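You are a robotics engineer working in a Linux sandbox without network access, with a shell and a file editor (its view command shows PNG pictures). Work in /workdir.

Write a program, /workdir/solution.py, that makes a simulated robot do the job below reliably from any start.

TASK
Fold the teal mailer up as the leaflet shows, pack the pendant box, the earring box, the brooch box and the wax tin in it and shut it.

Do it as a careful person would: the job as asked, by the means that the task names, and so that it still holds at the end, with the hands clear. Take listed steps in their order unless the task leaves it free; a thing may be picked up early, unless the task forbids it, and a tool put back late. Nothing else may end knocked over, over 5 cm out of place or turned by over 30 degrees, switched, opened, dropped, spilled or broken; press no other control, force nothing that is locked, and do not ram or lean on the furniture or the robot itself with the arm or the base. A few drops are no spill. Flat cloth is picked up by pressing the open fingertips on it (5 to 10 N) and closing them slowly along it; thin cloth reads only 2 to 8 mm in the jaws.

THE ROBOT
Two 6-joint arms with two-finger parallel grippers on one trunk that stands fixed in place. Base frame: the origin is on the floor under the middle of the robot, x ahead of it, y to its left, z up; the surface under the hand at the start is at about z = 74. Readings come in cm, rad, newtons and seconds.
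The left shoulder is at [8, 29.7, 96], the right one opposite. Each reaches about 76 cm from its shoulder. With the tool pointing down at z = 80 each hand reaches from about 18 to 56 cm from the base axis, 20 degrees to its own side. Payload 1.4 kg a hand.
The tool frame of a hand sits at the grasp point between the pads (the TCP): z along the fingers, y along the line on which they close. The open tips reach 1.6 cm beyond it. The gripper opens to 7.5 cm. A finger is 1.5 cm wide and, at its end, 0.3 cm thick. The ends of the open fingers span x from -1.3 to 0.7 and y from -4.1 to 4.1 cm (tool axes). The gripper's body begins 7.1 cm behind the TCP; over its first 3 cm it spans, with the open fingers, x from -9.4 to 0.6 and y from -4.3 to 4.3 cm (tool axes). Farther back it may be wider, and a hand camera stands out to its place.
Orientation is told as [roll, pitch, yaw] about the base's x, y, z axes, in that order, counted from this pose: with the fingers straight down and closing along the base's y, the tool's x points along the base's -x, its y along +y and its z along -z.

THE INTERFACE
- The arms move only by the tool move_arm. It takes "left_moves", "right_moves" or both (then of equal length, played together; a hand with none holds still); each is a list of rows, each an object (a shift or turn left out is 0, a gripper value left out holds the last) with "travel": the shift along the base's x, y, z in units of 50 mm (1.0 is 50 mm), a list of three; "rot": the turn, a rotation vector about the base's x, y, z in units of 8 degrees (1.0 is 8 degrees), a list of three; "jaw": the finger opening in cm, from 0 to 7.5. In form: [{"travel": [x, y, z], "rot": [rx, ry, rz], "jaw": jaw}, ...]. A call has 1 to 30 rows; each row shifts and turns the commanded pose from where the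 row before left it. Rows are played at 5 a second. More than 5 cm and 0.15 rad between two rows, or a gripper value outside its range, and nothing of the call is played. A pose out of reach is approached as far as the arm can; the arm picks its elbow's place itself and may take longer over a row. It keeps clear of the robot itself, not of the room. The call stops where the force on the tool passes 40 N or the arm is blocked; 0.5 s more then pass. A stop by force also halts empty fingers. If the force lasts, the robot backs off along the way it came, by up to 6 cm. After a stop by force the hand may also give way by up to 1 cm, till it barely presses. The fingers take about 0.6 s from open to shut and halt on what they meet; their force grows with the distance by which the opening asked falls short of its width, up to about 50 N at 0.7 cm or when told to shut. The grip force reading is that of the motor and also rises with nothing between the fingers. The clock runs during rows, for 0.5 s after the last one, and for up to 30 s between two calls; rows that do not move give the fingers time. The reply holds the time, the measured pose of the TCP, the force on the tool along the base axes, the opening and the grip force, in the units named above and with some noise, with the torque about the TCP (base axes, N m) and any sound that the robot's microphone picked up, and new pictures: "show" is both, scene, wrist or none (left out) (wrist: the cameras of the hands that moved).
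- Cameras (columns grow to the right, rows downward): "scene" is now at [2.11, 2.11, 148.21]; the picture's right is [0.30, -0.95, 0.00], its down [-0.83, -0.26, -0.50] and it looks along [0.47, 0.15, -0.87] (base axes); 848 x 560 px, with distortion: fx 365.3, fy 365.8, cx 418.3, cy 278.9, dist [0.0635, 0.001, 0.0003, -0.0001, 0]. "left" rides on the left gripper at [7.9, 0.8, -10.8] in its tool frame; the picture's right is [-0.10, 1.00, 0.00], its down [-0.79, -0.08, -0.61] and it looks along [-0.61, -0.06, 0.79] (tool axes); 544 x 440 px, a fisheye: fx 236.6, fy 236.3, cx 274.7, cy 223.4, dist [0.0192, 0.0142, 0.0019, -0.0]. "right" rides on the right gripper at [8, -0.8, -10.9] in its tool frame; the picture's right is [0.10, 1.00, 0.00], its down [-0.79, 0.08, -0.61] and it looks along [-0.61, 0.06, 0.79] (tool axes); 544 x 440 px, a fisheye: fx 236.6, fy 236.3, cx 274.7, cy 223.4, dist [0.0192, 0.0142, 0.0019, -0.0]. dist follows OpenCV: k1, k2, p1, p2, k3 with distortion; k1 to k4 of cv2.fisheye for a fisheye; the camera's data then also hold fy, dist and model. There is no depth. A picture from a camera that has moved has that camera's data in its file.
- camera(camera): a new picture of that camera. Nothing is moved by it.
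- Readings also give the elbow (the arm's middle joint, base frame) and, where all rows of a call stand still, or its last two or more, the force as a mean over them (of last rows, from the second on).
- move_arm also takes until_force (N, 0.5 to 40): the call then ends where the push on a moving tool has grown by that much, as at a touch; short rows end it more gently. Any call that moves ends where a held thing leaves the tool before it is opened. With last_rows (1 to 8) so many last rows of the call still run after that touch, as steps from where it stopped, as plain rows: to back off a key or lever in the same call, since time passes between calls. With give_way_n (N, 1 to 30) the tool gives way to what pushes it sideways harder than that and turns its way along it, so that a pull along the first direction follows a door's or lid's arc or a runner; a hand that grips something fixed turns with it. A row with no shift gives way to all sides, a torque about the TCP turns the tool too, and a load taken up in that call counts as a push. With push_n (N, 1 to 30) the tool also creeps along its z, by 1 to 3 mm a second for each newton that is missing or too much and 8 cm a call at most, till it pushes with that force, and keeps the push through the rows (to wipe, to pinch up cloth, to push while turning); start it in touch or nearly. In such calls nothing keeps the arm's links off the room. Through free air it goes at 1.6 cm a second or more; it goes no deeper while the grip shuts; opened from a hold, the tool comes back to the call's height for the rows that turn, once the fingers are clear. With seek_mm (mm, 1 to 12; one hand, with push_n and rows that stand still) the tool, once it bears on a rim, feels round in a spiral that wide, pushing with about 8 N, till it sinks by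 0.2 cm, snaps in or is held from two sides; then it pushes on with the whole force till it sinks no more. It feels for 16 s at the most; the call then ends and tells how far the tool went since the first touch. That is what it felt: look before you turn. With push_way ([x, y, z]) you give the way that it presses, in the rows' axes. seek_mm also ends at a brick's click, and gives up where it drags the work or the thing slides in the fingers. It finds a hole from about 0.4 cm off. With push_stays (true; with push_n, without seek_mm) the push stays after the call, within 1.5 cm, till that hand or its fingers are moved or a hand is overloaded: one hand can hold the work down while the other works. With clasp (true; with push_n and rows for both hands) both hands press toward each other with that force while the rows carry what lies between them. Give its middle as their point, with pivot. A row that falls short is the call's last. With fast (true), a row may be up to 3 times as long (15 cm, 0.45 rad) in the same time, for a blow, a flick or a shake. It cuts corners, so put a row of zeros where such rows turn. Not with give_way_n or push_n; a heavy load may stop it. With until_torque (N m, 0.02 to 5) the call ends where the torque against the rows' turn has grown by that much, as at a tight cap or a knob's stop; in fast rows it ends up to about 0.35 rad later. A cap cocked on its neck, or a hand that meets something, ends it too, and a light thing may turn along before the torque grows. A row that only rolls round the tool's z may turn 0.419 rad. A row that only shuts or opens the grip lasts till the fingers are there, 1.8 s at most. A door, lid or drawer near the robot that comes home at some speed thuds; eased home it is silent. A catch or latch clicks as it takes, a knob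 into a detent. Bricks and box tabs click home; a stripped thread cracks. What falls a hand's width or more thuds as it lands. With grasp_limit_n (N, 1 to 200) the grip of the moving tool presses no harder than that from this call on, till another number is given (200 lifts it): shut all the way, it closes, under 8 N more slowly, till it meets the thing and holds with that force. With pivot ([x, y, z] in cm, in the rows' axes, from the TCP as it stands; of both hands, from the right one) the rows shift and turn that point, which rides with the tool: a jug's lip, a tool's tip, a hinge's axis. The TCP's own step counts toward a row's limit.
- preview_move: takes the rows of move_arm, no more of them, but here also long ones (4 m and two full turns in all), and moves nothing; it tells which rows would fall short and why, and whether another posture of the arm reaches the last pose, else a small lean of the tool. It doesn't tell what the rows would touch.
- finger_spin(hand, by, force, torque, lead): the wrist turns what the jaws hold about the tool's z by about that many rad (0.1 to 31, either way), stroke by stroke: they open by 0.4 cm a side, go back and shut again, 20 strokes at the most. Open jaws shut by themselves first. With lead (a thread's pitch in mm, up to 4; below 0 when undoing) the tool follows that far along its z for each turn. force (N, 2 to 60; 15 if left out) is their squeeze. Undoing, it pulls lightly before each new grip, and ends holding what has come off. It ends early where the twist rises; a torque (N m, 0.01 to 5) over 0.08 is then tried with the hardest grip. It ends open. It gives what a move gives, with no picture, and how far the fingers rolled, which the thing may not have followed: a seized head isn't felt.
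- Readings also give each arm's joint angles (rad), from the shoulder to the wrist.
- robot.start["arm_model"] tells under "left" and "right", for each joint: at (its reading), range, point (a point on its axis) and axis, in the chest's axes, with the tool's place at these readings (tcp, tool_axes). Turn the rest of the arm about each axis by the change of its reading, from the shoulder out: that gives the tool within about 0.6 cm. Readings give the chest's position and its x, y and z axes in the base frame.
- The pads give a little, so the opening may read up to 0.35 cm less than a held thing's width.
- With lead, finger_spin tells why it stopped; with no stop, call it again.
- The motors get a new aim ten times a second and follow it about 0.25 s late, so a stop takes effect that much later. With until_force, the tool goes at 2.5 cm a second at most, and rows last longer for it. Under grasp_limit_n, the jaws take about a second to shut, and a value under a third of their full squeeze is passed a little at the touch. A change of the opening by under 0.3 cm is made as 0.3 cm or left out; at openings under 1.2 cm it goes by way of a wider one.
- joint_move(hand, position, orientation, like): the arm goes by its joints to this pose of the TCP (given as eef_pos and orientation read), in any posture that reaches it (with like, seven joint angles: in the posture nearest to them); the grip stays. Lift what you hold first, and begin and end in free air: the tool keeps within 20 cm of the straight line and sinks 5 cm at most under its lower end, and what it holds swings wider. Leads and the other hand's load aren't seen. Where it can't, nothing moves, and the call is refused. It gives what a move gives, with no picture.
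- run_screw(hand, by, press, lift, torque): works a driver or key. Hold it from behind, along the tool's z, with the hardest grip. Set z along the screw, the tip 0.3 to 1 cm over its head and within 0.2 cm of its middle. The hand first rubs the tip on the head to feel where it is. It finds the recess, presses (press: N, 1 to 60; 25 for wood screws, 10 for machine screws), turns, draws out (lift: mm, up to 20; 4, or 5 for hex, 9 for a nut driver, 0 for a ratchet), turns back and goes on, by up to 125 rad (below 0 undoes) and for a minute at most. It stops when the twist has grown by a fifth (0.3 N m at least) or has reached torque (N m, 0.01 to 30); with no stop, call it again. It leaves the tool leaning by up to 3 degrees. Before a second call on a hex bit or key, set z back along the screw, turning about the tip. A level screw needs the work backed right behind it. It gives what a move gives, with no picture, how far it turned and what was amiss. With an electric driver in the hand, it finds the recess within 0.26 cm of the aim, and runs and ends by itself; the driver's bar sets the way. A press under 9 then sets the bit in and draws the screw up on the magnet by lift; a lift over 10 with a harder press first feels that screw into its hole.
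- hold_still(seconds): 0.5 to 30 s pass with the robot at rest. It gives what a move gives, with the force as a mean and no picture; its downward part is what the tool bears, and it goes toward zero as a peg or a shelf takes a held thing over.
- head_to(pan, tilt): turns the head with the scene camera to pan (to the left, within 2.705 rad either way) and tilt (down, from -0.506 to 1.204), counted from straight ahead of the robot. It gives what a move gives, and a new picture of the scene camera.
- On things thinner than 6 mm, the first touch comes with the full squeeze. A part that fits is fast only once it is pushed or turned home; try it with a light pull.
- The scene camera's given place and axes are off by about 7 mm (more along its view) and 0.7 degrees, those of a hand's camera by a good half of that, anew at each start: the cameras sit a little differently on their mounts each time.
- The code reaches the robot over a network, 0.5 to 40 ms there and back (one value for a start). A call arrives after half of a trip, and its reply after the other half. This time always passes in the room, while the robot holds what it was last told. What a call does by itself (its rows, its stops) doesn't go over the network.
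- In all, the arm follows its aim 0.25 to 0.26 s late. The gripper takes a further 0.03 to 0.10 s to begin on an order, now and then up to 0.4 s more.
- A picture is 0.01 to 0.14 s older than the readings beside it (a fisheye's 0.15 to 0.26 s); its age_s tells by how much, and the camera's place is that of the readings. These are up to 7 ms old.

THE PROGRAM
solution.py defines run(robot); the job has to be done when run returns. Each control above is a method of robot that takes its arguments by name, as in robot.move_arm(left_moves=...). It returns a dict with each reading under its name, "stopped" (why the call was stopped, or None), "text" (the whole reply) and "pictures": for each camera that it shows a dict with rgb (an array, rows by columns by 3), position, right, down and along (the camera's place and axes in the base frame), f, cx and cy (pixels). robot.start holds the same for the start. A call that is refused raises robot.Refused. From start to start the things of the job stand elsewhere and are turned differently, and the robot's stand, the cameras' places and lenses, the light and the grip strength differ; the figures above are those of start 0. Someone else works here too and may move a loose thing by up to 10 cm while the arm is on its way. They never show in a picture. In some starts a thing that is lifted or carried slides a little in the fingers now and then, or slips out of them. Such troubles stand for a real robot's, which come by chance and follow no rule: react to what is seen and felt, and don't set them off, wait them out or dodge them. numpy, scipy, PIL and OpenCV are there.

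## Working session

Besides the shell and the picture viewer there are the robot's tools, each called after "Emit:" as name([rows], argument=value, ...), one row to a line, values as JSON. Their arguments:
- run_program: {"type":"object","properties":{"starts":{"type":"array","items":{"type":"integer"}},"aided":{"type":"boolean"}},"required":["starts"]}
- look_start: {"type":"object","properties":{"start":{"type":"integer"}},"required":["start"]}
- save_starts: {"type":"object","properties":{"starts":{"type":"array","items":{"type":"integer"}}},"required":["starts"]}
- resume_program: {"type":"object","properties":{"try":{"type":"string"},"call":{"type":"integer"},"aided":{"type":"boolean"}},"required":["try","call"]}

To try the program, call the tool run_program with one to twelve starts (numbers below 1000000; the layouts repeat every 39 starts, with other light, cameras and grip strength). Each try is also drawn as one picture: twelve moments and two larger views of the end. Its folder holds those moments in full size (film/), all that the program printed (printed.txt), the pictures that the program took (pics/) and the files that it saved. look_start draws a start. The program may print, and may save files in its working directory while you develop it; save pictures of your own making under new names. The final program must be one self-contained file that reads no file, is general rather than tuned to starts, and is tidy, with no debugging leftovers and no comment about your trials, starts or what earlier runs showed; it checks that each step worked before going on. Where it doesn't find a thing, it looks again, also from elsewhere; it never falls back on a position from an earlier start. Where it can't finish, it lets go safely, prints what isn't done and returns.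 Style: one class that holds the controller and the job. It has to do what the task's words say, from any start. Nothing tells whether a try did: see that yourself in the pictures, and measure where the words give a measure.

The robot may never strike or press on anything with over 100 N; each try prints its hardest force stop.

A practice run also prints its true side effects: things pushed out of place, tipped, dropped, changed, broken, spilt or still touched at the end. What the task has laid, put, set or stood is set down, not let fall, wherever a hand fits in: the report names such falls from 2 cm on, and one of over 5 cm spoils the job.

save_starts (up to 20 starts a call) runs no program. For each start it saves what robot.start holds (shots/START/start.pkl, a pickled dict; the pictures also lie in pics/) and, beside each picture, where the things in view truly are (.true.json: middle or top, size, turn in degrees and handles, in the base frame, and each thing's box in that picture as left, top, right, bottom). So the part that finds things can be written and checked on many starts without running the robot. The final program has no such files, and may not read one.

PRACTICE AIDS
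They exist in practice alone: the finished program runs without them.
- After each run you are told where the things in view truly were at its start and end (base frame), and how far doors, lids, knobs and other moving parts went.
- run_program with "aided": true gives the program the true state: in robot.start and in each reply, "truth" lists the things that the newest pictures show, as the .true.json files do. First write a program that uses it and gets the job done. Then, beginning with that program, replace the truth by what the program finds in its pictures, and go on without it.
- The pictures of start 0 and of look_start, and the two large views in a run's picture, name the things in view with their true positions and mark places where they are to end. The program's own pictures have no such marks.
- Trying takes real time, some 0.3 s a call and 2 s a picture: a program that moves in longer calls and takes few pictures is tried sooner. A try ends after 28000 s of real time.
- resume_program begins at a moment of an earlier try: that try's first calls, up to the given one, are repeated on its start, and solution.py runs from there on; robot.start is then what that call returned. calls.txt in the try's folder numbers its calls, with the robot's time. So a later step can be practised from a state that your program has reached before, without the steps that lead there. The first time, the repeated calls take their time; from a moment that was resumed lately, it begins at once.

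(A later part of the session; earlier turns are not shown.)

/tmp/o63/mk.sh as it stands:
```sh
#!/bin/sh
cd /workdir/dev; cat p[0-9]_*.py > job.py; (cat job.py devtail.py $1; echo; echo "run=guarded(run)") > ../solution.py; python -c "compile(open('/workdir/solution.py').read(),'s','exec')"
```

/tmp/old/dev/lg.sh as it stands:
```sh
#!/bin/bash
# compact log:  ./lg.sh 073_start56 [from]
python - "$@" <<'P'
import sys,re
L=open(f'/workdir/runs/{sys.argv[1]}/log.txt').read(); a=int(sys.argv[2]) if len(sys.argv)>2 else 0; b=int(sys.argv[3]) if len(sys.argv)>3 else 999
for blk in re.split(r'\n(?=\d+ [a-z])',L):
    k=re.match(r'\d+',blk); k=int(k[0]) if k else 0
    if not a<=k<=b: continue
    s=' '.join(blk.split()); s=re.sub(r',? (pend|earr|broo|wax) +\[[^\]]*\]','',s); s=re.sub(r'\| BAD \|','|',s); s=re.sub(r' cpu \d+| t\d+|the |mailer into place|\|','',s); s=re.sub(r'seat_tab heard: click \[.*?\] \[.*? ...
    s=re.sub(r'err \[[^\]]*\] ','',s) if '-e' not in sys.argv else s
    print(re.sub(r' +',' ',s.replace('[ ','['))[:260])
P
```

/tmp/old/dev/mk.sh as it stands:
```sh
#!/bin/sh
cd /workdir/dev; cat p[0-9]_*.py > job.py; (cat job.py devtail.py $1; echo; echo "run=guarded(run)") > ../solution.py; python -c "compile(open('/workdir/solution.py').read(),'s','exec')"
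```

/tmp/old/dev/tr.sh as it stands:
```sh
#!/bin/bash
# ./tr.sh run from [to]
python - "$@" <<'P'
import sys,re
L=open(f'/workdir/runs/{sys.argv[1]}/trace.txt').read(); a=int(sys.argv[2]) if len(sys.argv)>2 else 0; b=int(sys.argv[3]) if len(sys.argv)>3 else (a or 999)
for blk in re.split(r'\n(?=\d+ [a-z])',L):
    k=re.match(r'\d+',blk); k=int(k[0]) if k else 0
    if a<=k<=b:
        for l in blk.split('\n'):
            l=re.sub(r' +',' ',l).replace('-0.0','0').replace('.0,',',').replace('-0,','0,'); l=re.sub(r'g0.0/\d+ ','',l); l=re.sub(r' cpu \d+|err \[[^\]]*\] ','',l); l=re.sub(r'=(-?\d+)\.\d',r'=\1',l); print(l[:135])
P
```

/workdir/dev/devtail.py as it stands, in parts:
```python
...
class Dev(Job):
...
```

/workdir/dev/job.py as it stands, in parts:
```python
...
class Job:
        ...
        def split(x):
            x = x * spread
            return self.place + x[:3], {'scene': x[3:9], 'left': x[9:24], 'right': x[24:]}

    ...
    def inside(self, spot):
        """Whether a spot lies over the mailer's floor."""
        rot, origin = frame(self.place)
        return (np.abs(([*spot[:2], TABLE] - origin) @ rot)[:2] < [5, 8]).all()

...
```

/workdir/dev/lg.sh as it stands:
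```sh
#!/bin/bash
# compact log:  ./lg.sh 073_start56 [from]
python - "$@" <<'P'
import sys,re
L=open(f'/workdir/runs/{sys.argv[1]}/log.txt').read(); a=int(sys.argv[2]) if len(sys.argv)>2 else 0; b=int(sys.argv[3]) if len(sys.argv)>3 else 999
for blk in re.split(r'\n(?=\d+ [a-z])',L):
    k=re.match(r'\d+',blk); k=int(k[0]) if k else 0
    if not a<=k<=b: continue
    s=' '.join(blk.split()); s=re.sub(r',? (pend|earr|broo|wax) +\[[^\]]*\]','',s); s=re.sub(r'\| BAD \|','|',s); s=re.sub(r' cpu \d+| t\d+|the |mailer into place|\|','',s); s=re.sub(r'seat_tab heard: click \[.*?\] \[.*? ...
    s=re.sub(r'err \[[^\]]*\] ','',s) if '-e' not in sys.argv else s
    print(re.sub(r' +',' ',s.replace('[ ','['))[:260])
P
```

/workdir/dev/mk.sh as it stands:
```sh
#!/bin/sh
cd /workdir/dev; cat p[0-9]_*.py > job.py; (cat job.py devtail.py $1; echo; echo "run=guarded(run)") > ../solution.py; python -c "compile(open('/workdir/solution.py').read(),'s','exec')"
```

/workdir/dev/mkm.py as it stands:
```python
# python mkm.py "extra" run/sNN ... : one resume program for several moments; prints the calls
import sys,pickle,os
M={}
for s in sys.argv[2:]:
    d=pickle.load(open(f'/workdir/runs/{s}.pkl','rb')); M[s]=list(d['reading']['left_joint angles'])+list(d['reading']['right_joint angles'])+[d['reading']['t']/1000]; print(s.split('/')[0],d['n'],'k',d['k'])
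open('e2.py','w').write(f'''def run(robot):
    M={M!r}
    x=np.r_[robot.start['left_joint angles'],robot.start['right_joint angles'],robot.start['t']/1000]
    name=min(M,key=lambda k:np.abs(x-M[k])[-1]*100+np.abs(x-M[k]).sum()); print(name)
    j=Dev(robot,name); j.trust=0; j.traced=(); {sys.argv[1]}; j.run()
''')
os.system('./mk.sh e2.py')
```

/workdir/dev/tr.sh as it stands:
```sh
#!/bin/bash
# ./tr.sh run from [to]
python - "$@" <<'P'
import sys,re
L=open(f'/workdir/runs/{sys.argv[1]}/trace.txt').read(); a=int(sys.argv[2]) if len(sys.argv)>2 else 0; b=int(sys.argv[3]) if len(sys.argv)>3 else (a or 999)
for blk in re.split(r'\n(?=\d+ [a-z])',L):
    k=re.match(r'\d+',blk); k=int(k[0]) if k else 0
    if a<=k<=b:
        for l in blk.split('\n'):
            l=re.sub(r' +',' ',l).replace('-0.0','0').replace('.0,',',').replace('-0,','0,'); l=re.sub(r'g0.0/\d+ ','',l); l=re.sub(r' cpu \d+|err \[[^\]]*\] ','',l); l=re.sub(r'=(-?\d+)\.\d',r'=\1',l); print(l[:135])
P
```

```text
truly, at the start (base frame, cm): teal mailer middle [40.5, 7.9, 74.1], turned -104.0 degrees; pendant box middle [36.1, 34.3, 74.9], turned -174.0 degrees; teal mailer inside top [40.9, 7.8, 74.3], turned -104.0 degrees; earring box middle [50.2, -14.7, 74.9], turned -137.0 degrees; brooch box middle [63.6, -20.0, 74.9], turned -76.0 degrees; teal mailer front wall middle [33.0, 9.8, 74.1], turned to 0.0 degrees (shut 90.0, open 0.0); teal mailer left front ear middle [35.8, 20.2, 74.1], turned to -0.0 degrees (shut 90.0, open 0.0); teal mailer right front ear middle [30.5, -0.6, 74.1], turned to -0.0 degrees (shut 90.0, open 0.0); teal mailer right inner wall middle [36.2, -9.0, 74.1], turned to -0.0 degrees (shut 90.0, open 0.0); teal mailer right wall top middle [37.0, -6.1, 74.1], turned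 to -0.0 degrees (shut 90.0, open 0.0); teal mailer right outer wall middle [37.7, -3.2, 74.1], turned to -0.0 degrees (shut 90.0, open 0.0); teal mailer left outer wall middle [43.4, 19.0, 74.1], turned to -0.0 degrees (shut 90.0, open 0.0); teal mailer left wall top middle [44.1, 21.9, 74.1], turned to -0.0 degrees (shut 90.0, open 0.0); teal mailer left inner wall middle [44.8, 24.7, 74.1], turned to -0.0 degrees (shut 90.0, open 0.0); teal mailer right back ear middle [45.3, -4.4, 74.1], turned to 0.0 degrees (shut 90.0, open 0.0); teal mailer back wall middle [48.1, 6.0, 74.1], turned to -0.0 degrees (shut 90.0, open 0.0)
truly, at the end (base frame, cm): teal mailer left wall top middle [41.0, 9.4, 79.4], turned to 93.9 degrees (shut 90.0, open 0.0); teal mailer right wall top middle [41.6, -7.6, 79.4], turned to 92.5 degrees (shut 90.0, open 0.0); teal mailer left outer wall middle [40.9, 9.7, 76.8], turned to 89.5 degrees (shut 90.0, open 0.0); teal mailer right outer wall middle [41.6, -8.0, 76.8], turned to 89.5 degrees (shut 90.0, open 0.0); teal mailer left inner wall middle [41.0, 9.0, 76.8], turned to 85.3 degrees (shut 90.0, open 0.0); teal mailer left lid wing middle [41.0, 8.6, 77.3], turned to 88.8 degrees (shut 90.0, open 0.0); teal mailer right inner wall middle [41.6, -7.3, 76.9], turned to 86.7 degrees (shut 90.0, open 0.0); teal mailer right lid wing middle [41.6, -6.9, 77.3], turned to 88.8 degrees (shut 90.0, open 0.0); teal mailer front wall middle [36.1, 0.7, 76.8], turned to 89.1 degrees (shut 90.0, open 0.0); teal mailer lid middle [41.3, 0.9, 79.2], turned to 91.3 degrees (shut 90.0, open 0.0); teal mailer back wall middle [46.4, 1.1, 76.8], turned to 91.4 degrees (shut 90.0, open 0.0)
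truly, parts that move: teal mailer front wall turns from 90 (shut) to 0 (open) degrees: 0 at the start, 0 to 142.3 on the way, 89.1 at the end; teal mailer left front ear turns from 90 (shut) to 0 (open) degrees: -0 at the start, -16.7 to 140.4 on the way, 89.4 at the end; teal mailer right front ear turns from 90 (shut) to 0 (open) degrees: -0 at the start, -16.7 to 139.9 on the way, 89.4 at the end; teal mailer right inner wall turns from 90 (shut) to 0 (open) degrees: -0 at the start, -0 to 110.1 on the way, 86.7 at the end; teal mailer right wall top turns from 90 (shut) to 0 (open) degrees: -0 at the start, -0 to 98.3 on the way, 92.5 at the end; teal mailer right outer wall turns from 90 (shut) to 0 (open) degrees: -0 at the start, -0.1 to 90.4 on the way, 89.5 at the end; teal mailer left outer wall turns from 90 (shut) to 0 (open) degrees: -0 at the start, -0 to 90.5 on the way, 89.5 at the end; teal mailer left wall top turns from 90 (shut) to 0 (open) degrees: -0 at the start, -0 to 105.5 on the way, 93.9 at the end
While trying to lay the things ready: the jaws missed the brooch box.
The mailer is folded, packed and shut.

start 261: the program ran to its end; ended at 1216 s after 566 calls; force stops 0; side effects: none; picture: runs/130_start261/film.png
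truly, at the start (base frame, cm): teal mailer middle [35.7, 1.6, 74.1], turned -91.0 degrees; pendant box middle [44.7, 25.6, 74.9], turned 85.0 degrees; teal mailer inside top [36.1, 1.5, 74.3], turned -91.0 degrees; earring box middle [64.5, -20.0, 74.9], turned 28.0 degrees; brooch box middle [43.5, -26.0, 74.9], turned 130.0 degrees; wax tin middle [60.0, 13.1, 74.8], turned 13.0 degrees; teal mailer right inner wall middle [35.4, -15.8, 74.1], turned to -0.0 degrees (shut 90.0, open 0.0); teal mailer left front ear middle [28.3, 12.4, 74.1], turned to -0.0 degrees (shut 90.0, open 0.0); teal mailer right wall top middle [35.4, -12.9, 74.1], turned to -0.0 degrees (shut 90.0, open 0.0); teal mailer left outer wall middle [36.0, 13.0, 74.1], turned to -0.0 degrees (shut 90.0, open 0.0); teal mailer left wall top middle [36.0, 16.0, 74.1], turned to -0.0 degrees (shut 90.0, open 0.0); teal mailer right outer wall middle [35.5, -9.9, 74.1], turned to -0.0 degrees (shut 90.0, open 0.0); teal mailer left inner wall middle [36.1, 18.9, 74.1], turned to -0.0 degrees (shut 90.0, open 0.0); teal mailer front wall middle [28.0, 1.7, 74.1], turned to 0.0 degrees (shut 90.0, open 0.0); teal mailer right back ear middle [43.2, -9.3, 74.1], turned to 0.0 degrees (shut 90.0, open 0.0); teal mailer right front ear middle [27.8, -9.0, 74.1], turned to -0.0 degrees (shut 90.0, open 0.0)
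truly, at the end (base frame, cm): teal mailer left wall top middle [42.1, 9.3, 79.4], turned to 92.8 degrees (shut 90.0, open 0.0); teal mailer right wall top middle [41.4, -7.7, 79.4], turned to 93.6 degrees (shut 90.0, open 0.0); teal mailer left outer wall middle [42.1, 9.6, 76.8], turned to 89.5 degrees (shut 90.0, open 0.0); teal mailer left inner wall middle [42.1, 8.9, 76.8], turned to 86.5 degrees (shut 90.0, open 0.0); teal mailer left lid wing middle [42.1, 8.5, 77.3], turned to 88.8 degrees (shut 90.0, open 0.0); teal mailer right outer wall middle [41.4, -8.1, 76.8], turned to 89.5 degrees (shut 90.0, open 0.0); teal mailer right inner wall middle [41.4, -7.3, 76.8], turned to 85.6 degrees (shut 90.0, open 0.0); teal mailer right lid wing middle [41.4, -6.9, 77.3], turned to 88.8 degrees (shut 90.0, open 0.0); teal mailer front wall middle [36.5, 1.0, 76.8], turned to 89.1 degrees (shut 90.0, open 0.0); teal mailer lid middle [41.7, 0.8, 79.2], turned to 91.3 degrees (shut 90.0, open 0.0); teal mailer back wall middle [46.8, 0.6, 76.8], turned to 91.4 degrees (shut 90.0, open 0.0)
truly, parts that move: teal mailer right inner wall turns from 90 (shut) to 0 (open) degrees: -0 at the start, -0 to 108.9 on the way, 85.6 at the end; teal mailer left front ear turns from 90 (shut) to 0 (open) degrees: -0 at the start, -17.2 to 139.4 on the way, 89.4 at the end; teal mailer right wall top turns from 90 (shut) to 0 (open) degrees: -0 at the start, -0 to 98.8 on the way, 93.6 at the end; teal mailer left outer wall turns from 90 (shut) to 0 (open) degrees: -0 at the start, -0 to 90.5 on the way, 89.5 at the end; teal mailer left wall top turns from 90 (shut) to 0 (open) degrees: -0 at the start, -0 to 106.1 on the way, 92.8 at the end; teal mailer right outer wall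 turns from 90 (shut) to 0 (open) degrees: -0 at the start, -0 to 90.5 on the way, 89.5 at the end; teal mailer left inner wall turns from 90 (shut) to 0 (open) degrees: -0 at the start, -3.6 to 111.3 on the way, 86.5 at the end; teal mailer front wall turns from 90 (shut) to 0 (open) degrees: 0 at the start, 0 to 142.4 on the way, 89.1 at the end
While trying to pack the pendant box: a move was cut short (stopped in row 13 (left hand): the held thing left the tool; the commanded pose is now the measured one).
The mailer is folded, packed and shut.

start 262: the program ran to its end; ended at 1367 s after 640 calls; force stops 0; side effects: none; picture: runs/130_start262/film.png
truly, at the start (base frame, cm): teal mailer middle [26.0, 4.7, 74.1], turned -92.0 degrees; pendant box middle [51.9, 24.5, 74.9], turned -114.0 degrees; teal mailer inside top [26.4, 4.6, 74.3], turned -92.0 degrees; earring box middle [36.0, -12.8, 74.9], turned 173.0 degrees; brooch box middle [51.6, -12.8, 74.9], turned 180.0 degrees; wax tin middle [42.3, 34.8, 74.8], turned -137.0 degrees; teal mailer right outer wall middle [25.7, -6.8, 74.1], turned to -0.0 degrees (shut 90.0, open 0.0); teal mailer right wall top middle [25.6, -9.8, 74.1], turned to -0.0 degrees (shut 90.0, open 0.0); teal mailer right back ear middle [33.4, -6.3, 74.1], turned to 0.0 degrees (shut 90.0, open 0.0); teal mailer right inner wall middle [25.5, -12.7, 74.1], turned to -0.0 degrees (shut 90.0, open 0.0); teal mailer right front ear middle [18.1, -5.8, 74.1], turned to -0.0 degrees (shut 90.0, open 0.0); teal mailer back wall middle [33.9, 4.4, 74.1], turned to -0.0 degrees (shut 90.0, open 0.0); teal mailer front wall middle [18.3, 4.9, 74.1], turned to 0.0 degrees (shut 90.0, open 0.0); teal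 mailer right lid wing middle [41.3, -5.4, 74.1], turned to 0.0 degrees (shut 90.0, open 0.0); teal mailer lid middle [41.5, 4.2, 74.1], turned to -0.0 degrees (shut 90.0, open 0.0); teal mailer left outer wall middle [26.4, 16.1, 74.1], turned to -0.0 degrees (shut 90.0, open 0.0)
truly, at the end (base frame, cm): teal mailer left wall top middle [42.1, 8.9, 79.4], turned to 91.4 degrees (shut 90.0, open 0.0); teal mailer left outer wall middle [42.1, 9.2, 76.8], turned to 89.5 degrees (shut 90.0, open 0.0); teal mailer right wall top middle [42.7, -8.2, 79.4], turned to 93.9 degrees (shut 90.0, open 0.0); teal mailer left inner wall middle [42.1, 8.5, 76.9], turned to 87.8 degrees (shut 90.0, open 0.0); teal mailer left lid wing middle [42.2, 8.1, 77.3], turned to 88.8 degrees (shut 90.0, open 0.0); teal mailer right outer wall middle [42.7, -8.5, 76.8], turned to 89.5 degrees (shut 90.0, open 0.0); teal mailer right inner wall middle [42.7, -7.8, 76.8], turned to 85.4 degrees (shut 90.0, open 0.0); teal mailer right lid wing middle [42.8, -7.4, 77.3], turned to 88.8 degrees (shut 90.0, open 0.0); teal mailer front wall middle [37.2, 0.2, 76.8], turned to 89.1 degrees (shut 90.0, open 0.0); teal mailer lid middle [42.4, 0.4, 79.2], turned to 91.3 degrees (shut 90.0, open 0.0)
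truly, parts that move: teal mailer right outer wall turns from 90 (shut) to 0 (open) degrees: -0 at the start, -0 to 90.4 on the way, 89.5 at the end; teal mailer right wall top turns from 90 (shut) to 0 (open) degrees: -0 at the start, -0 to 99.3 on the way, 93.9 at the end; teal mailer right back ear turns from 90 (shut) to 0 (open) degrees: 0 at the start, -7.3 to 136.4 on the way, 89.4 at the end; teal mailer right inner wall turns from 90 (shut) to 0 (open) degrees: -0 at the start, -0 to 109.3 on the way, 85.4 at the end; teal mailer right front ear turns from 90 (shut) to 0 (open) degrees: -0 at the start, -17.2 to 138.7 on the way, 89.4 at the end; teal mailer back wall turns from 90 (shut) to 0 (open) degrees: -0 at the start, -0.1 to 91.5 on the way, 91.4 at the end; teal mailer front wall turns from 90 (shut) to 0 (open) degrees: 0 at the start, -0.1 to 142.4 on the way, 89.1 at the end; teal mailer right lid wing turns from 90 (shut) to 0 (open) degrees: 0 at the start, 0 to 144.7 on the way, 88.8 at the end
While trying to pack the pendant box: a move was cut short (stopped in row 5 (left hand): the held thing left the tool; the commanded pose is now the measured one).
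While trying to pack the brooch box: the jaws missed the brooch box.
The mailer is folded, packed and shut.
```

```bash
cd /workdir/runs; ls 130_start255; ls 130_start255/pics | tail -22 | tr '\n' ' '; ls 130_start255/film; cat > /tmp/inside.py <<'P'
import sys,glob,cv2,numpy as np
tiles=[]
for d in sorted(glob.glob(f'/workdir/runs/{sys.argv[1]}_start*')):
    fs=sorted(glob.glob(d+'/pics/*_scene.png'))
    row=[]
    for f in (fs[-3],fs[-1]):
        im=cv2.imread(f); c=im[170:330,340:510]; c=cv2.resize(c,None,fx=1.6,fy=1.6,interpolation=cv2.INTER_CUBIC); row.append(c)
    t=np.hstack(row); cv2.putText(t,d.split('start')[1],(4,18),0,.6,(255,255,255),2); tiles.append(t)
while len(tiles)%3: tiles.append(0*tiles[0])
cv2.imwrite('/tmp/inside.png',np.vstack([np.hstack(tiles[i:i+3]) for i in range(0,len(tiles),3)]))
P
python /tmp/inside.py 130
```

```text
calls.txt
film
film.png
pics
printed.txt
solution.py
564_left.json 564_left.png 565_right.json 565_right.png 586_scene.json 586_scene.png 587_left.json 587_left.png 588_right.json 588_right.png 602_scene.json 602_scene.png 603_left.json 603_left.png 604_right.json 604_right.png 634_scene.json 634_scene.png 635_left.json 635_left.png 636_right.json 636_right.png 00_0s.png
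01_64s.png
02_133s.png
03_247s.png
04_426s.png
05_557s.png
06_685s.png
07_858s.png
08_1017s.png
09_1102s.png
10_1222s.png
11_1298s.png
```

View /tmp/inside.png

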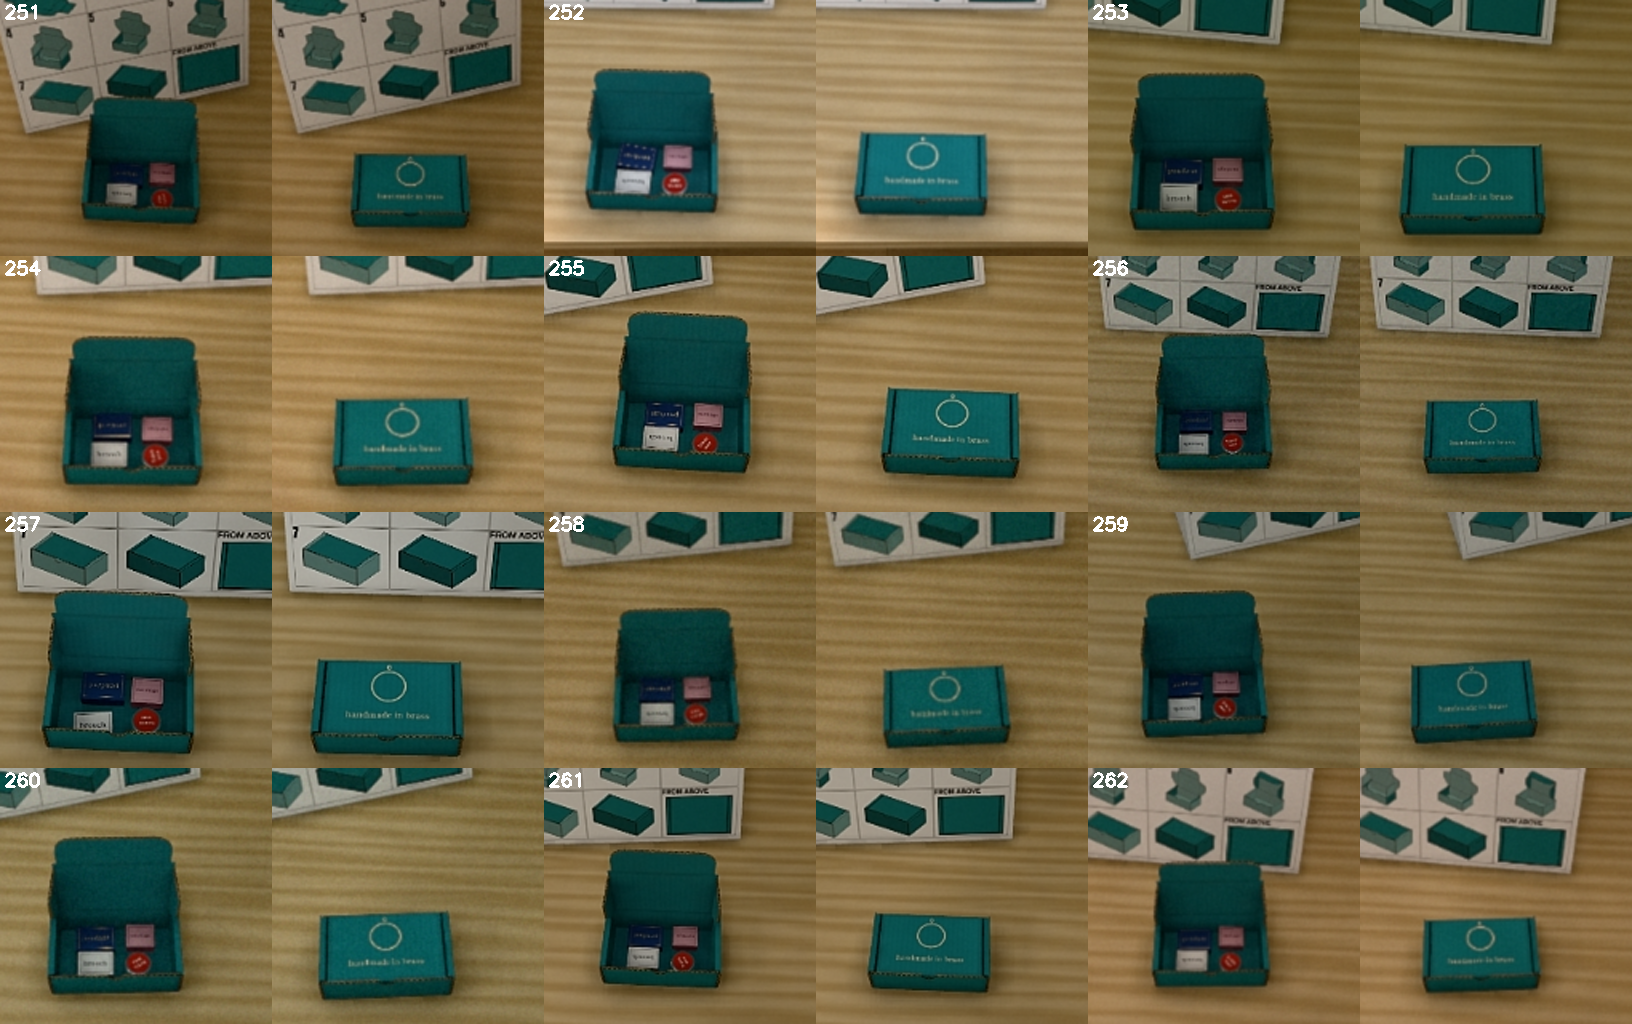

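```bash
cd /workdir/runs; grep -n -i -v "move_arm$\|camera$\|hold_still$" 130_start255/calls.txt | head; cat 130_start255/printed.txt; grep -l "force on the tool" 1[012]*/log.txt | head -20; grep -h "force on the tool" 1[012]*/log.txt | grep -v TROUBLE | cut -c1-60,150-230 | head -20; ls 130_start255/pics | grep scene.png | head -30 | tr '\n' ' '
```

```text
1:1 1.1 s head_to
While trying to lay the things ready: the pendant box is not where it was.
While trying to raise the front wall: a move was cut short (stopped in row 16 (right hand): the force on the tool passed its limit at 40 N (the readings are from after the stop); the commanded pose is now the measured one).
The mailer is folded, packed and shut.
103_start117/log.txt
103_start123/log.txt
108_start134/log.txt
108_start145/log.txt
108_start149/log.txt
  [215] sweep stopped in row 19 (left hand): the force on the is now the me [2.6, -0.2, -0.6] [0.2, -0.2, 3.2]
  [240] sweep stopped in row 20 (left hand): the force on the is now the me [0.0, 0.2, 0.8] [-0.7, -0.2, 2.6]
  [642] lift_side stopped in row 5 (left hand): the force onpose is now the mea [-0.5, 2.2, 1.3] [-0.1, 0.6, -0.1]
  [223] sweep stopped in row 15 (right hand): the force on tse is now the m [-1.7, -0.3, 1.2] [-1.0, -0.5, 3.6]
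  [210] sweep stopped in row 15 (right hand): the force on tse is now the m [-1.4, -1.8, 0.2] [0.9, -1.0, 3.7]
  [210] sweep stopped in row 15 (right hand): the force on tse is now the m [0.1, -0.8, 0.4] [-1.1, -1.2, 1.6]
000_scene.png 001_scene.png 004_scene.png 058_scene.png 059_scene.png 061_scene.png 080_scene.png 089_scene.png 107_scene.png 125_scene.png 134_scene.png 151_scene.png 168_scene.png 185_scene.png 205_scene.png 218_scene.png 235_scene.png 244_scene.png 259_scene.png 274_scene.png 289_scene.png 304_scene.png 322_scene.png 343_scene.png 379_scene.png 393_scene.png 401_scene.png 417_scene.png 438_scene.png 459_scene.png 
```

```bash
cd /workdir/dev; cat > e3.py <<'P'
def run(robot):
    j=Dev(robot); j.trust=0; j.traced=(); j.stop_at='ear in'; j.run()
P
./mk.sh e3.py
```

```text
(no output)
```

Emit:
run_program(starts=[255], aided=true)

```text
start 255: the program ran to its end; ended at 457 s after 222 calls; force stops 3, the hardest at 40 N; side effects: none; picture: runs/131_start255/film.png
truly, at the start (base frame, cm): teal mailer middle [45.2, 7.0, 74.1], turned -126.0 degrees; pendant box middle [38.2, 22.6, 74.9], turned 39.0 degrees; teal mailer inside top [45.5, 6.7, 74.3], turned -126.0 degrees; earring box middle [48.8, -18.7, 74.9], turned -97.0 degrees; brooch box middle [42.6, -25.7, 74.9], turned 96.0 degrees; wax tin middle [44.8, 32.5, 74.8], turned -37.0 degrees; teal mailer right inner wall middle [35.0, -7.1, 74.1], turned to -0.0 degrees (shut 90.0, open 0.0); teal mailer right front ear middle [32.7, 2.8, 74.1], turned to -0.0 degrees (shut 90.0, open 0.0); teal mailer right wall top middle [36.7, -4.8, 74.1], turned to -0.0 degrees (shut 90.0, open 0.0); teal mailer front wall middle [38.9, 11.5, 74.1], turned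 to 0.0 degrees (shut 90.0, open 0.0); teal mailer left front ear middle [45.2, 20.1, 74.1], turned to -0.0 degrees (shut 90.0, open 0.0); teal mailer right outer wall middle [38.4, -2.4, 74.1], turned to -0.0 degrees (shut 90.0, open 0.0); teal mailer left outer wall middle [51.9, 16.3, 74.1], turned to -0.0 degrees (shut 90.0, open 0.0); teal mailer right back ear middle [45.1, -6.2, 74.1], turned to 0.0 degrees (shut 90.0, open 0.0); teal mailer left wall top middle [53.6, 18.7, 74.1], turned to -0.0 degrees (shut 90.0, open 0.0); teal mailer left inner wall middle [55.3, 21.1, 74.1], turned to -0.0 degrees (shut 90.0, open 0.0)
truly, at the end (base frame, cm): teal mailer middle [41.9, -1.7, 74.1], turned -93.0 degrees; pendant box middle [53.0, 35.0, 74.9], turned 88.0 degrees; teal mailer inside top [42.3, -1.7, 74.3], turned -93.0 degrees; earring box middle [48.4, -32.6, 74.9], turned -92.0 degrees; brooch box middle [34.4, -31.9, 74.9], turned 87.0 degrees; wax tin middle [44.8, 32.5, 74.8], turned -37.0 degrees; teal mailer right inner wall middle [41.0, -19.0, 74.2], turned to -0.1 degrees (shut 90.0, open 0.0); teal mailer left inner wall middle [42.8, 15.7, 74.2], turned to -0.2 degrees (shut 90.0, open 0.0); teal mailer right front ear middle [35.3, -12.1, 76.5], turned to -0.7 degrees (shut 90.0, open 0.0); teal mailer left front ear middle [36.4, 9.3, 76.5], turned to -0.2 degrees (shut 90.0, open 0.0); teal mailer right wall top middle [41.1, -16.1, 74.2], turned to -0.1 degrees (shut 90.0, open 0.0); teal mailer left wall top middle [42.6, 12.8, 74.2], turned to -0.1 degrees (shut 90.0, open 0.0); teal mailer right outer wall middle [41.3, -13.2, 74.2], turned to 0.4 degrees (shut 90.0, open 0.0); teal mailer left outer wall middle [42.5, 9.8, 74.2],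 turned to 0.2 degrees (shut 90.0, open 0.0); teal mailer right lid wing middle [49.3, -11.6, 84.1], turned to 17.3 degrees (shut 90.0, open 0.0); teal mailer right back ear middle [47.4, -12.7, 76.5], turned to -1.0 degrees (shut 90.0, open 0.0)
truly, parts that move: teal mailer right inner wall turns from 90 (shut) to 0 (open) degrees: -0 at the start, -0.1 to -0 on the way, -0.1 at the end; teal mailer right front ear turns from 90 (shut) to 0 (open) degrees: -0 at the start, -0.8 to -0 on the way, -0.7 at the end; teal mailer right wall top turns from 90 (shut) to 0 (open) degrees: -0 at the start, -0.1 to -0 on the way, -0.1 at the end; teal mailer front wall turns from 90 (shut) to 0 (open) degrees: 0 at the start, 0 to 129.6 on the way, 70.9 at the end; teal mailer left front ear turns from 90 (shut) to 0 (open) degrees: -0 at the start, -0.3 to 1.4 on the way, -0.2 at the end; teal mailer right outer wall turns from 90 (shut) to 0 (open) degrees: -0 at the start, -0 to 0.9 on the way, 0.4 at the end; teal mailer left outer wall turns from 90 (shut) to 0 (open) degrees: -0 at the start, -0 to 0.5 on the way, 0.2 at the end; teal mailer right back ear turns from 90 (shut) to 0 (open) degrees: 0 at the start, -1.2 to 0.3 on the way, -1 at the end
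While trying to lay the things ready: the pendant box is not where it was.
While trying to raise the front wall: a move was cut short (stopped in row 16 (right hand): the force on the tool passed its limit at 40 N (the readings are from after the stop); the commanded pose is now the measured one).
While trying to raise the front wall: a move was cut short (stopped in row 16 (right hand): the force on the tool passed its limit at 40 N (the readings are from after the stop); the commanded pose is now the measured one).
While trying to raise the front wall: a move was cut short (stopped in row 15 (right hand): the force on the tool passed its limit at 40 N (the readings are from after the stop); the commanded pose is now the measured one).
Not done: fold the left back ear in, and all that follows it (stop here).
```

```bash
cd /workdir/dev; cp job.py ../solution.py; ./lg.sh 131_start255 | tail -12
```

```text
2 lay things ready #1 wrist brooch box was [44. -24.3 98. ] got [43.8 -24.4 98.9] true [42.5 -24.2 98.3] [85] P[45.1 8.5 -33.6] fit 0.000
3 lay things ready #2 wrist pendant box was [37.6 23.9 41. ] got None true [38.1 24.1 41.3] TROUBLE pendant box is not where it was set_aside:1442 > pick:1394 [93] P[45.1 8.5 -33.6] fit 0.000
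4 lay things ready #3 wrist pendant box was [37.6 23.9 41.8] got None true [38.1 24.1 41.3] [108] P[45.1 8.5 -33.6] fit 0.000
5 push [116] P[42.4 -0.8 -2.7] fit 0.000
6 prise up a wing [130] P[42.5 -0.9 -3.3] Rwing=14? fit 0.000
7 lift lid [144] P[42.3 -0.9 -4.2] back=40? Rwing=18 fit 0.000
8 raise back wall [159] P[42.1 -0.9 -4.9] back=78? lid=5? Lwing=3? fit 0.000
9 lift front wall [177] P[42.8 -0.7 -4.5] front=48 back=68? fit 0.000
10 raise front wall [183] sweep stopped in row 16 (right hand): force on tool passed its limit at 40 N (readings are from after stop); commanded pose is now m [-1.6, -1.6, 1.8] [-0.5, -0.3, 1.7] TROUBLE a move was cut short (stopped in row 16 (right hand): for
11 raise front wall #1 [195] sweep stopped in row 16 (right hand): force on tool passed its limit at 40 N (readings are from after stop); commanded pose is now m [0.3, -2.0, 1.3] [-1.3, 0.0, 3.0] TROUBLE a move was cut short (stopped in row 16 (right hand): fo
12 raise front wall #2 [207] sweep stopped in row 15 (right hand): force on tool passed its limit at 40 N (readings are from after stop); commanded pose is now m [0.3, -1.4, 0.5] [-0.6, -0.8, 4.2] TROUBLE a move was cut short (stopped in row 15 (right hand): f
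13 draw [222] P[42.3 -0.3 -0.6] fit 0.000
```

```bash
cd /workdir/dev; ./tr.sh 131_start255 9 10; python mkm.py "j.traced=('front wall',); j.stop_at=11; j.sweep=lambda hand,behind,angles,finger=TIP,step=1.2:[Job.sweep(j,hand,behind,[a],finger,step) for a in (angles if len(angles)<8 else [45,65,80,95,103,110,115,120,125,130,135,140,145])]" 131_start255/s09
```

```text
9 lift the front wall
 160 travel l -12,-2.4,1.3 e0,0.1,0.3 F0,0,1 
 161 travel r 4,4.6,14.7 e-0.1,0.1,0.0 F-2,0,-0 
 162 raise_ r 12.8,4.6,12.2 e0,0.1,0 F-4,0,-1 
 163 raise_ l -8.8,-2.5,0.5 e-0.1,0,0.1 F-1,-1,2 
 164 travel r -0.4,2.6,1.6 e0.2,0.2,0.1 F0,0,2 
 165 bear r -0.1,2.6,0.7 e0.4,0.2,0 F0,-1,10 42.4 -2.0 -7.0
 166 bear r -0.3,2.9,0.0 e0.2,0.5,-0.7 F-1,-1,18 
 167 raise_ l -8.8,-2.5,0.6 e-0.1,0,0.1 F-1,0,0 o -0.3,2.9,0.0 F0,0,18 
 168 raise_ l -4.4,-2.3,3.9 e-0.3,0.2,-0.4 F-5,0,3 o -0.2,2.9,0.0 F0,0,19 
 170 raise_ l -8.5,-2.5,3.2 e0,0,0.2 F1,0,-1 o -0.2,2.9,0.0 F0,-1,20 
 171 raise_ l -10.7,6.5,6.1 e-0.1,0,0.1 F1,-1,0 o -0.2,2.9,0.0 F0,-1,18 
 [177] t332 P[42.8 -0.7 -4.5] | front=48 back=68? | BAD pend [-1.1 0.4 0.4], earr [1.8 0.1 1.4], broo [ 1.7 -0.6 1.5], wax [-0.9 0.1 0.
10 raise the front wall
 178 travel l -12,-2.5,1.2 e0,0,0.2 F0,0,-0 
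 179 travel r 1.6,2.7,1.6 e0,0.3,0.0 F-2,-1,1 
 180 bear r 1.3,2.9,0.3 e-0.2,0.5,-0.4 F1,-1,9 
 181 bear r 1,3.1,0 e-0.5,0.7,-0.7 F-3,-4,26 
 182 raise_ l -8.8,-2.5,0.6 e-0.1,0,0.1 F-1,2,2 o 1,3.1,0 F-3,-4,26 
 [183] sweep stopped in row 16 (right hand): the force on the tool passed its limit at 40 N (the readings are from after the stop); the
 183 raise_ l -2,-2.5,3.4 e0,0,0.0 F-2,-2,2 43.8 -2.3 -7.0
 TROUBLE a move was cut short (stopped in row 16 (right hand): the force on the tool passed its limit at 40 N (the read raise_front:114
 [189] t366 P[44.4 -0.8 -4.8] | front=67? lid=2? | BAD pend [-1.1 0.4 0.5], earr [1.8 0. 0.2], broo [ 1.7 -0.5 1.1], wax [-0.9 0.1 0. ]
131_start255 177 k 9
```

Emit:
resume_program(try="131_start255", call=177, aided=true)

```text
start 255: the program ran to its end; ended at 396 s after 62 calls; force stops 0; side effects: none; picture: runs/132_start255/film.png
truly, at the start (base frame, cm): teal mailer middle [45.2, 7.0, 74.1], turned -126.0 degrees; pendant box middle [38.2, 22.6, 74.9], turned 39.0 degrees; teal mailer inside top [45.5, 6.7, 74.3], turned -126.0 degrees; earring box middle [48.8, -18.7, 74.9], turned -97.0 degrees; brooch box middle [42.6, -25.7, 74.9], turned 96.0 degrees; wax tin middle [44.8, 32.5, 74.8], turned -37.0 degrees; teal mailer right inner wall middle [35.0, -7.1, 74.1], turned to -0.0 degrees (shut 90.0, open 0.0); teal mailer right front ear middle [32.7, 2.8, 74.1], turned to -0.0 degrees (shut 90.0, open 0.0); teal mailer right wall top middle [36.7, -4.8, 74.1], turned to -0.0 degrees (shut 90.0, open 0.0); teal mailer front wall middle [38.9, 11.5, 74.1], turned to 0.0 degrees (shut 90.0, open 0.0); teal mailer left front ear middle [45.2, 20.1, 74.1], turned to -0.0 degrees (shut 90.0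, open 0.0); teal mailer right outer wall middle [38.4, -2.4, 74.1], turned to -0.0 degrees (shut 90.0, open 0.0); teal mailer left outer wall middle [51.9, 16.3, 74.1], turned to -0.0 degrees (shut 90.0, open 0.0); teal mailer right back ear middle [45.1, -6.2, 74.1], turned to 0.0 degrees (shut 90.0, open 0.0); teal mailer left wall top middle [53.6, 18.7, 74.1], turned to -0.0 degrees (shut 90.0, open 0.0); teal mailer left inner wall middle [55.3, 21.1, 74.1], turned to -0.0 degrees (shut 90.0, open 0.0)
truly, at the end (base frame, cm): teal mailer middle [42.1, -1.5, 74.1], turned -93.0 degrees; pendant box middle [53.0, 35.0, 74.9], turned 88.0 degrees; teal mailer inside top [42.5, -1.6, 74.3], turned -93.0 degrees; earring box middle [48.4, -32.6, 74.9], turned -92.0 degrees; brooch box middle [34.4, -31.9, 74.9], turned 87.0 degrees; wax tin middle [44.8, 32.5, 74.8], turned -37.0 degrees; teal mailer right inner wall middle [41.3, -18.9, 74.2], turned to -0.0 degrees (shut 90.0, open 0.0); teal mailer left inner wall middle [43.0, 15.8, 74.2], turned to -0.0 degrees (shut 90.0, open 0.0); teal mailer right front ear middle [35.8, -11.9, 76.6], turned to -9.8 degrees (shut 90.0, open 0.0); teal mailer left front ear middle [36.8, 9.4, 76.6], turned to -9.8 degrees (shut 90.0, open 0.0); teal mailer right wall top middle [41.4, -16.0, 74.2], turned to -0.0 degrees (shut 90.0, open 0.0); teal mailer left wall top middle [42.8, 12.9, 74.2], turned to 0.2 degrees (shut 90.0, open 0.0); teal mailer right outer wall middle [41.6, -13.0, 74.2], turned to 0.2 degrees (shut 90.0, open 0.0); teal mailer left outer wall middle [42.7, 9.9, 74.2], turned to 0.1 degrees (shut 90.0, open 0.0); teal mailer right lid wing middle [49.7, -11.5, 84.1], turned to 17.4 degrees (shut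 90.0, open 0.0); teal mailer left lid wing middle [51.2, 7.6, 83.9], turned to 0.3 degrees (shut 90.0, open 0.0)
truly, parts that move: teal mailer right inner wall turns from 90 (shut) to 0 (open) degrees: -0 at the start, -0 to -0 on the way, -0 at the end; teal mailer right front ear turns from 90 (shut) to 0 (open) degrees: -0 at the start, -23.8 to -0 on the way, -9.8 at the end; teal mailer right wall top turns from 90 (shut) to 0 (open) degrees: -0 at the start, -0 to -0 on the way, -0 at the end; teal mailer front wall turns from 90 (shut) to 0 (open) degrees: 0 at the start, 0 to 144.8 on the way, 83 at the end; teal mailer left front ear turns from 90 (shut) to 0 (open) degrees: -0 at the start, -23.8 to 1.4 on the way, -9.8 at the end; teal mailer right outer wall turns from 90 (shut) to 0 (open) degrees: -0 at the start, -0 to 0.9 on the way, 0.2 at the end; teal mailer left outer wall turns from 90 (shut) to 0 (open) degrees: -0 at the start, -0 to 0.5 on the way, 0.1 at the end; teal mailer right back ear turns from 90 (shut) to 0 (open) degrees: 0 at the start, -1.2 to 0.3 on the way, -1.2 at the end
131_start255/s09
Not done: fold the left back ear in, and all that follows it (stop here).
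```

```bash
cd /workdir/dev; cp job.py ../solution.py; ./tr.sh 132_start255 10; ls ../runs/132_start255/pics | tr '\n' ' '
```

```text
10 raise the front wall
 179 travel l -12,-2.5,1.2 e0,0,0.2 F0,2,2 front=52 back=69
 181 travel r 1.5,2.8,1.5 e0,0.3,0 F-2,0,1 lid=1 Rwing=17
 183 bear r 1.4,2.9,0.4 e-0.2,0.5,-0.3 F0,0,9 
 185 bear r 1,3.2,0 e-0.5,0.7,-0.7 F-3,-4,26 
 187 raise_ l -8.7,-2.4,0.7 e0,0.1,0.1 F-1,0,0 o 1,3.1,0 F-2,-4,25 
 189 <lambd l -7.5,-2.7,3.9 e1,-0.2,0.8 F-1,2,-1 o 1,3.1,0 F-4,-4,25 front=60
 191 <lambd l -6.8,-2.6,4.4 e0.5,-0.1,0.5 F-1,-2,-1 o 1,3.1,0 F-2,-3,24 front=70
 193 <lambd l -5.9,-2.5,4.7 e0.3,0,0.4 F-3,0,2 o 1,3.1,0 F-2,-4,25 front=83
 195 <lambd l -4.9,-2.5,4.6 e0.2,0,0.3 F-3,0,2 o 1,3.1,0 F-3,-2,25 front=97
 197 <lambd l -4.4,-2.5,4.5 e0.1,0,0.2 F-3,1,2 o 1.1,3.1,0 F-2,-3,24 front=104
 199 <lambd l -3.9,-2.4,4.4 e0.1,0.1,0.2 F-3,0,2 o 1.1,3.1,0 F-3,-2,24 front=111
 201 <lambd l -3.6,-2.3,4.2 e0.1,0.2,0.1 F-4,1,0 o 1.1,3.1,0 F-3,-4,23 front=116
 203 <lambd l -3.3,-2.3,4.0 e0,0.2,0.0 F-5,2,4 o 1.1,3.1,0 F-2,-3,24 front=121
 205 <lambd l -3,-2.3,3.9 e0,0.2,0.1 F-2,-3,1 o 1.1,3.1,0 F-3,-3,24 front=126
 207 <lambd l -2.7,-2.3,3.6 e0,0.2,0.0 F-4,2,3 o 1,3.2,-0.1 F-3,-3,24 front=131
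 209 <lambd l -2.5,-2.3,3.4 e-0.1,0.2,0.1 F-5,2,4 o 1,3.2,-0.1 F-2,-3,24 front=136 LfrontE=-2 RfrontE=-2
 211 <lambd l -2.3,-2.3,3.1 e-0.2,0.2,0.1 F-8,3,8 o 1,3.1,-0.1 F-3,-3,25 front=139 LfrontE=-9 RfrontE=-9
 213 <lambd l -2.1,-2.3,2.9 e-0.2,0.2,0.1 F-11,3,11 o 1.1,3.1,-0.1 F-2,-4,25 front=143 LfrontE=-18 RfrontE=-18
 216 <lambd l -2.7,-2.5,3.7 e0,0,0.1 F-1,1,0 o 1.1,3.1,0 F-2,-4,25 front=131 LfrontE=-9 RfrontE=-9
 218 <lambd l -4,-2.4,4.2 e0,0.1,0.0 F-1,0,0 o 1.1,3.1,0 F-2,-4,24 front=111
 220 <lambd l -5.5,-2.4,4.3 e0,0.1,0 F0,1,-1 o 1.1,3.1,0 F-2,-3,25 front=91
 222 <lambd l -6.9,-2.5,4.1 e0,0,0.0 F0,1,-2 o 1.1,3.1,0 F-2,-4,24 front=85
 224 raise_ l -8.9,6.6,7.1 e0,0.1,0 F2,-1,-1 o 1.1,3.1,0 F-2,-2,24 
 [230] t378 P[43. -0.6 -4.4] | front=84? LfrontE=-10 RfrontE=-10 | BAD LfrontE 0/-10, RfrontE 0/-10, pend [-1.1 0.4 2.1], earr [1.8 0. 
212_right.json 212_right.png 214_scene.json 214_scene.png 216_scene.json 216_scene.png 218_scene.json 218_scene.png 220_scene.json 220_scene.png 222_scene.json 222_scene.png 224_scene.json 224_scene.png 226_scene.json 226_scene.png 228_scene.json 228_scene.png 230_scene.json 230_scene.png 232_scene.json 232_scene.png 234_scene.json 234_scene.png 236_scene.json 236_scene.png 238_scene.json 238_scene.png 240_scene.json 240_scene.png 242_scene.json 242_scene.png 244_scene.json 244_scene.png 246_scene.json 246_scene.png 248_scene.json 248_scene.png 251_scene.json 251_scene.png 253_scene.json 253_scene.png 255_scene.json 255_scene.png 257_scene.json 257_scene.png 259_scene.json 259_scene.png 263_scene.json 263_scene.png 264_left.json 264_left.png 265_right.json 265_right.png 272_scene.json 272_scene.png 273_left.json 273_left.png 274_right.json 274_right.png 
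```

```bash
cd /workdir/runs/132_start255/pics; python - <<'P'
import cv2,numpy as np
ims=[cv2.resize(cv2.imread(f'{n}_scene.png')[170:420,270:580],None,fx=1.7,fy=1.7,interpolation=cv2.INTER_CUBIC) for n in (232,238,242)]
cv2.imwrite('/tmp/v.png',np.hstack(ims))
P
cd /workdir/dev; for r in 108_start134 108_start145 108_start149; do grep -B5 -A2 "row 15 (right" ../runs/$r/trace.txt | sed -E 's/ +/ /g' | cut -c1-140 | head -7; done
```

```text
 214 raise_ l -8.7,-2.6,0.9 e-0.0,-0.1,0.2 g0.0/47 F0,-1,1 
 216 travel r 1.5,2.6,1.6 e-0.1,0.2,0.1 g0.0/46 F0,-0,2 back=68.7
 218 bear r 1.7,2.5,0.6 e0.1,0.0,-0.1 g0.0/46 F1,1,7 front=7.9
 220 bear r 1.4,2.9,-0.2 e-0.2,0.5,-0.9 g0.0/46 F-1,-0,20 front=19.0
 222 raise_ l -9.0,-2.5,0.6 e-0.3,0.0,-0.1 g0.0/46 F-1,1,1 o 1.4,2.9,-0.2 F-0,-0,19 
 [223] sweep stopped in row 15 (right hand): the force on the tool passed its limit at 40 N (the readings are from after the stop); the comm
 224 raise_ l -2.2,-2.5,2.8 e-0.0,-0.0,0.0 g0.0/46 F-2,-0,1 front=119.9 42.4 -0.6 -4.0
 201 raise_ l -8.8,-2.6,0.5 e-0.1,-0.1,-0.2 g0.0/39 F-0,-0,0 
 203 travel r 1.7,2.5,1.8 e0.2,0.1,0.2 g0.0/41 F0,-1,1 
 205 bear r 1.6,2.7,0.6 e-0.0,0.2,-0.1 g0.0/41 F0,-1,9 front=7.3
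 207 bear r 1.1,2.9,-0.1 e-0.4,0.5,-0.8 g0.0/41 F2,1,18 front=18.2
 209 raise_ l -8.9,-2.6,0.4 e-0.2,-0.1,-0.3 g0.0/39 F-1,-1,2 o 1.1,2.9,-0.1 F1,2,18 
 [210] sweep stopped in row 15 (right hand): the force on the tool passed its limit at 40 N (the readings are from after the stop); the comm
 211 raise_ l -2.2,-2.5,2.9 e-0.0,-0.1,-0.0 g0.0/39 F-1,-2,0 front=97.6 45.4 -0.7 5.0
 201 raise_ l -8.8,-2.4,0.9 e-0.1,0.1,0.2 g0.0/39 F0,-0,2 
 203 travel r 1.6,2.6,1.6 e0.0,0.2,0.1 g0.0/44 F-0,-1,1 
 205 bear r 1.7,2.6,0.6 e0.1,0.1,-0.1 g0.0/44 F-1,-2,13 front=9.8 back=68.7
 207 bear r 1.4,2.8,0.2 e-0.1,0.4,-0.5 g0.0/44 F1,0,17 front=14.9
 209 raise_ l -9.3,-2.3,0.5 e-0.6,0.2,-0.2 g0.0/39 F-1,1,0 o 1.4,2.8,0.2 F1,1,17 
 [210] sweep stopped in row 15 (right hand): the force on the tool passed its limit at 40 N (the readings are from after the stop); the comm
 211 raise_ l -2.2,-2.4,3.0 e0.0,-0.0,-0.0 g0.0/40 F0,-1,0 front=88.8 45.6 -0.5 -1.0
```

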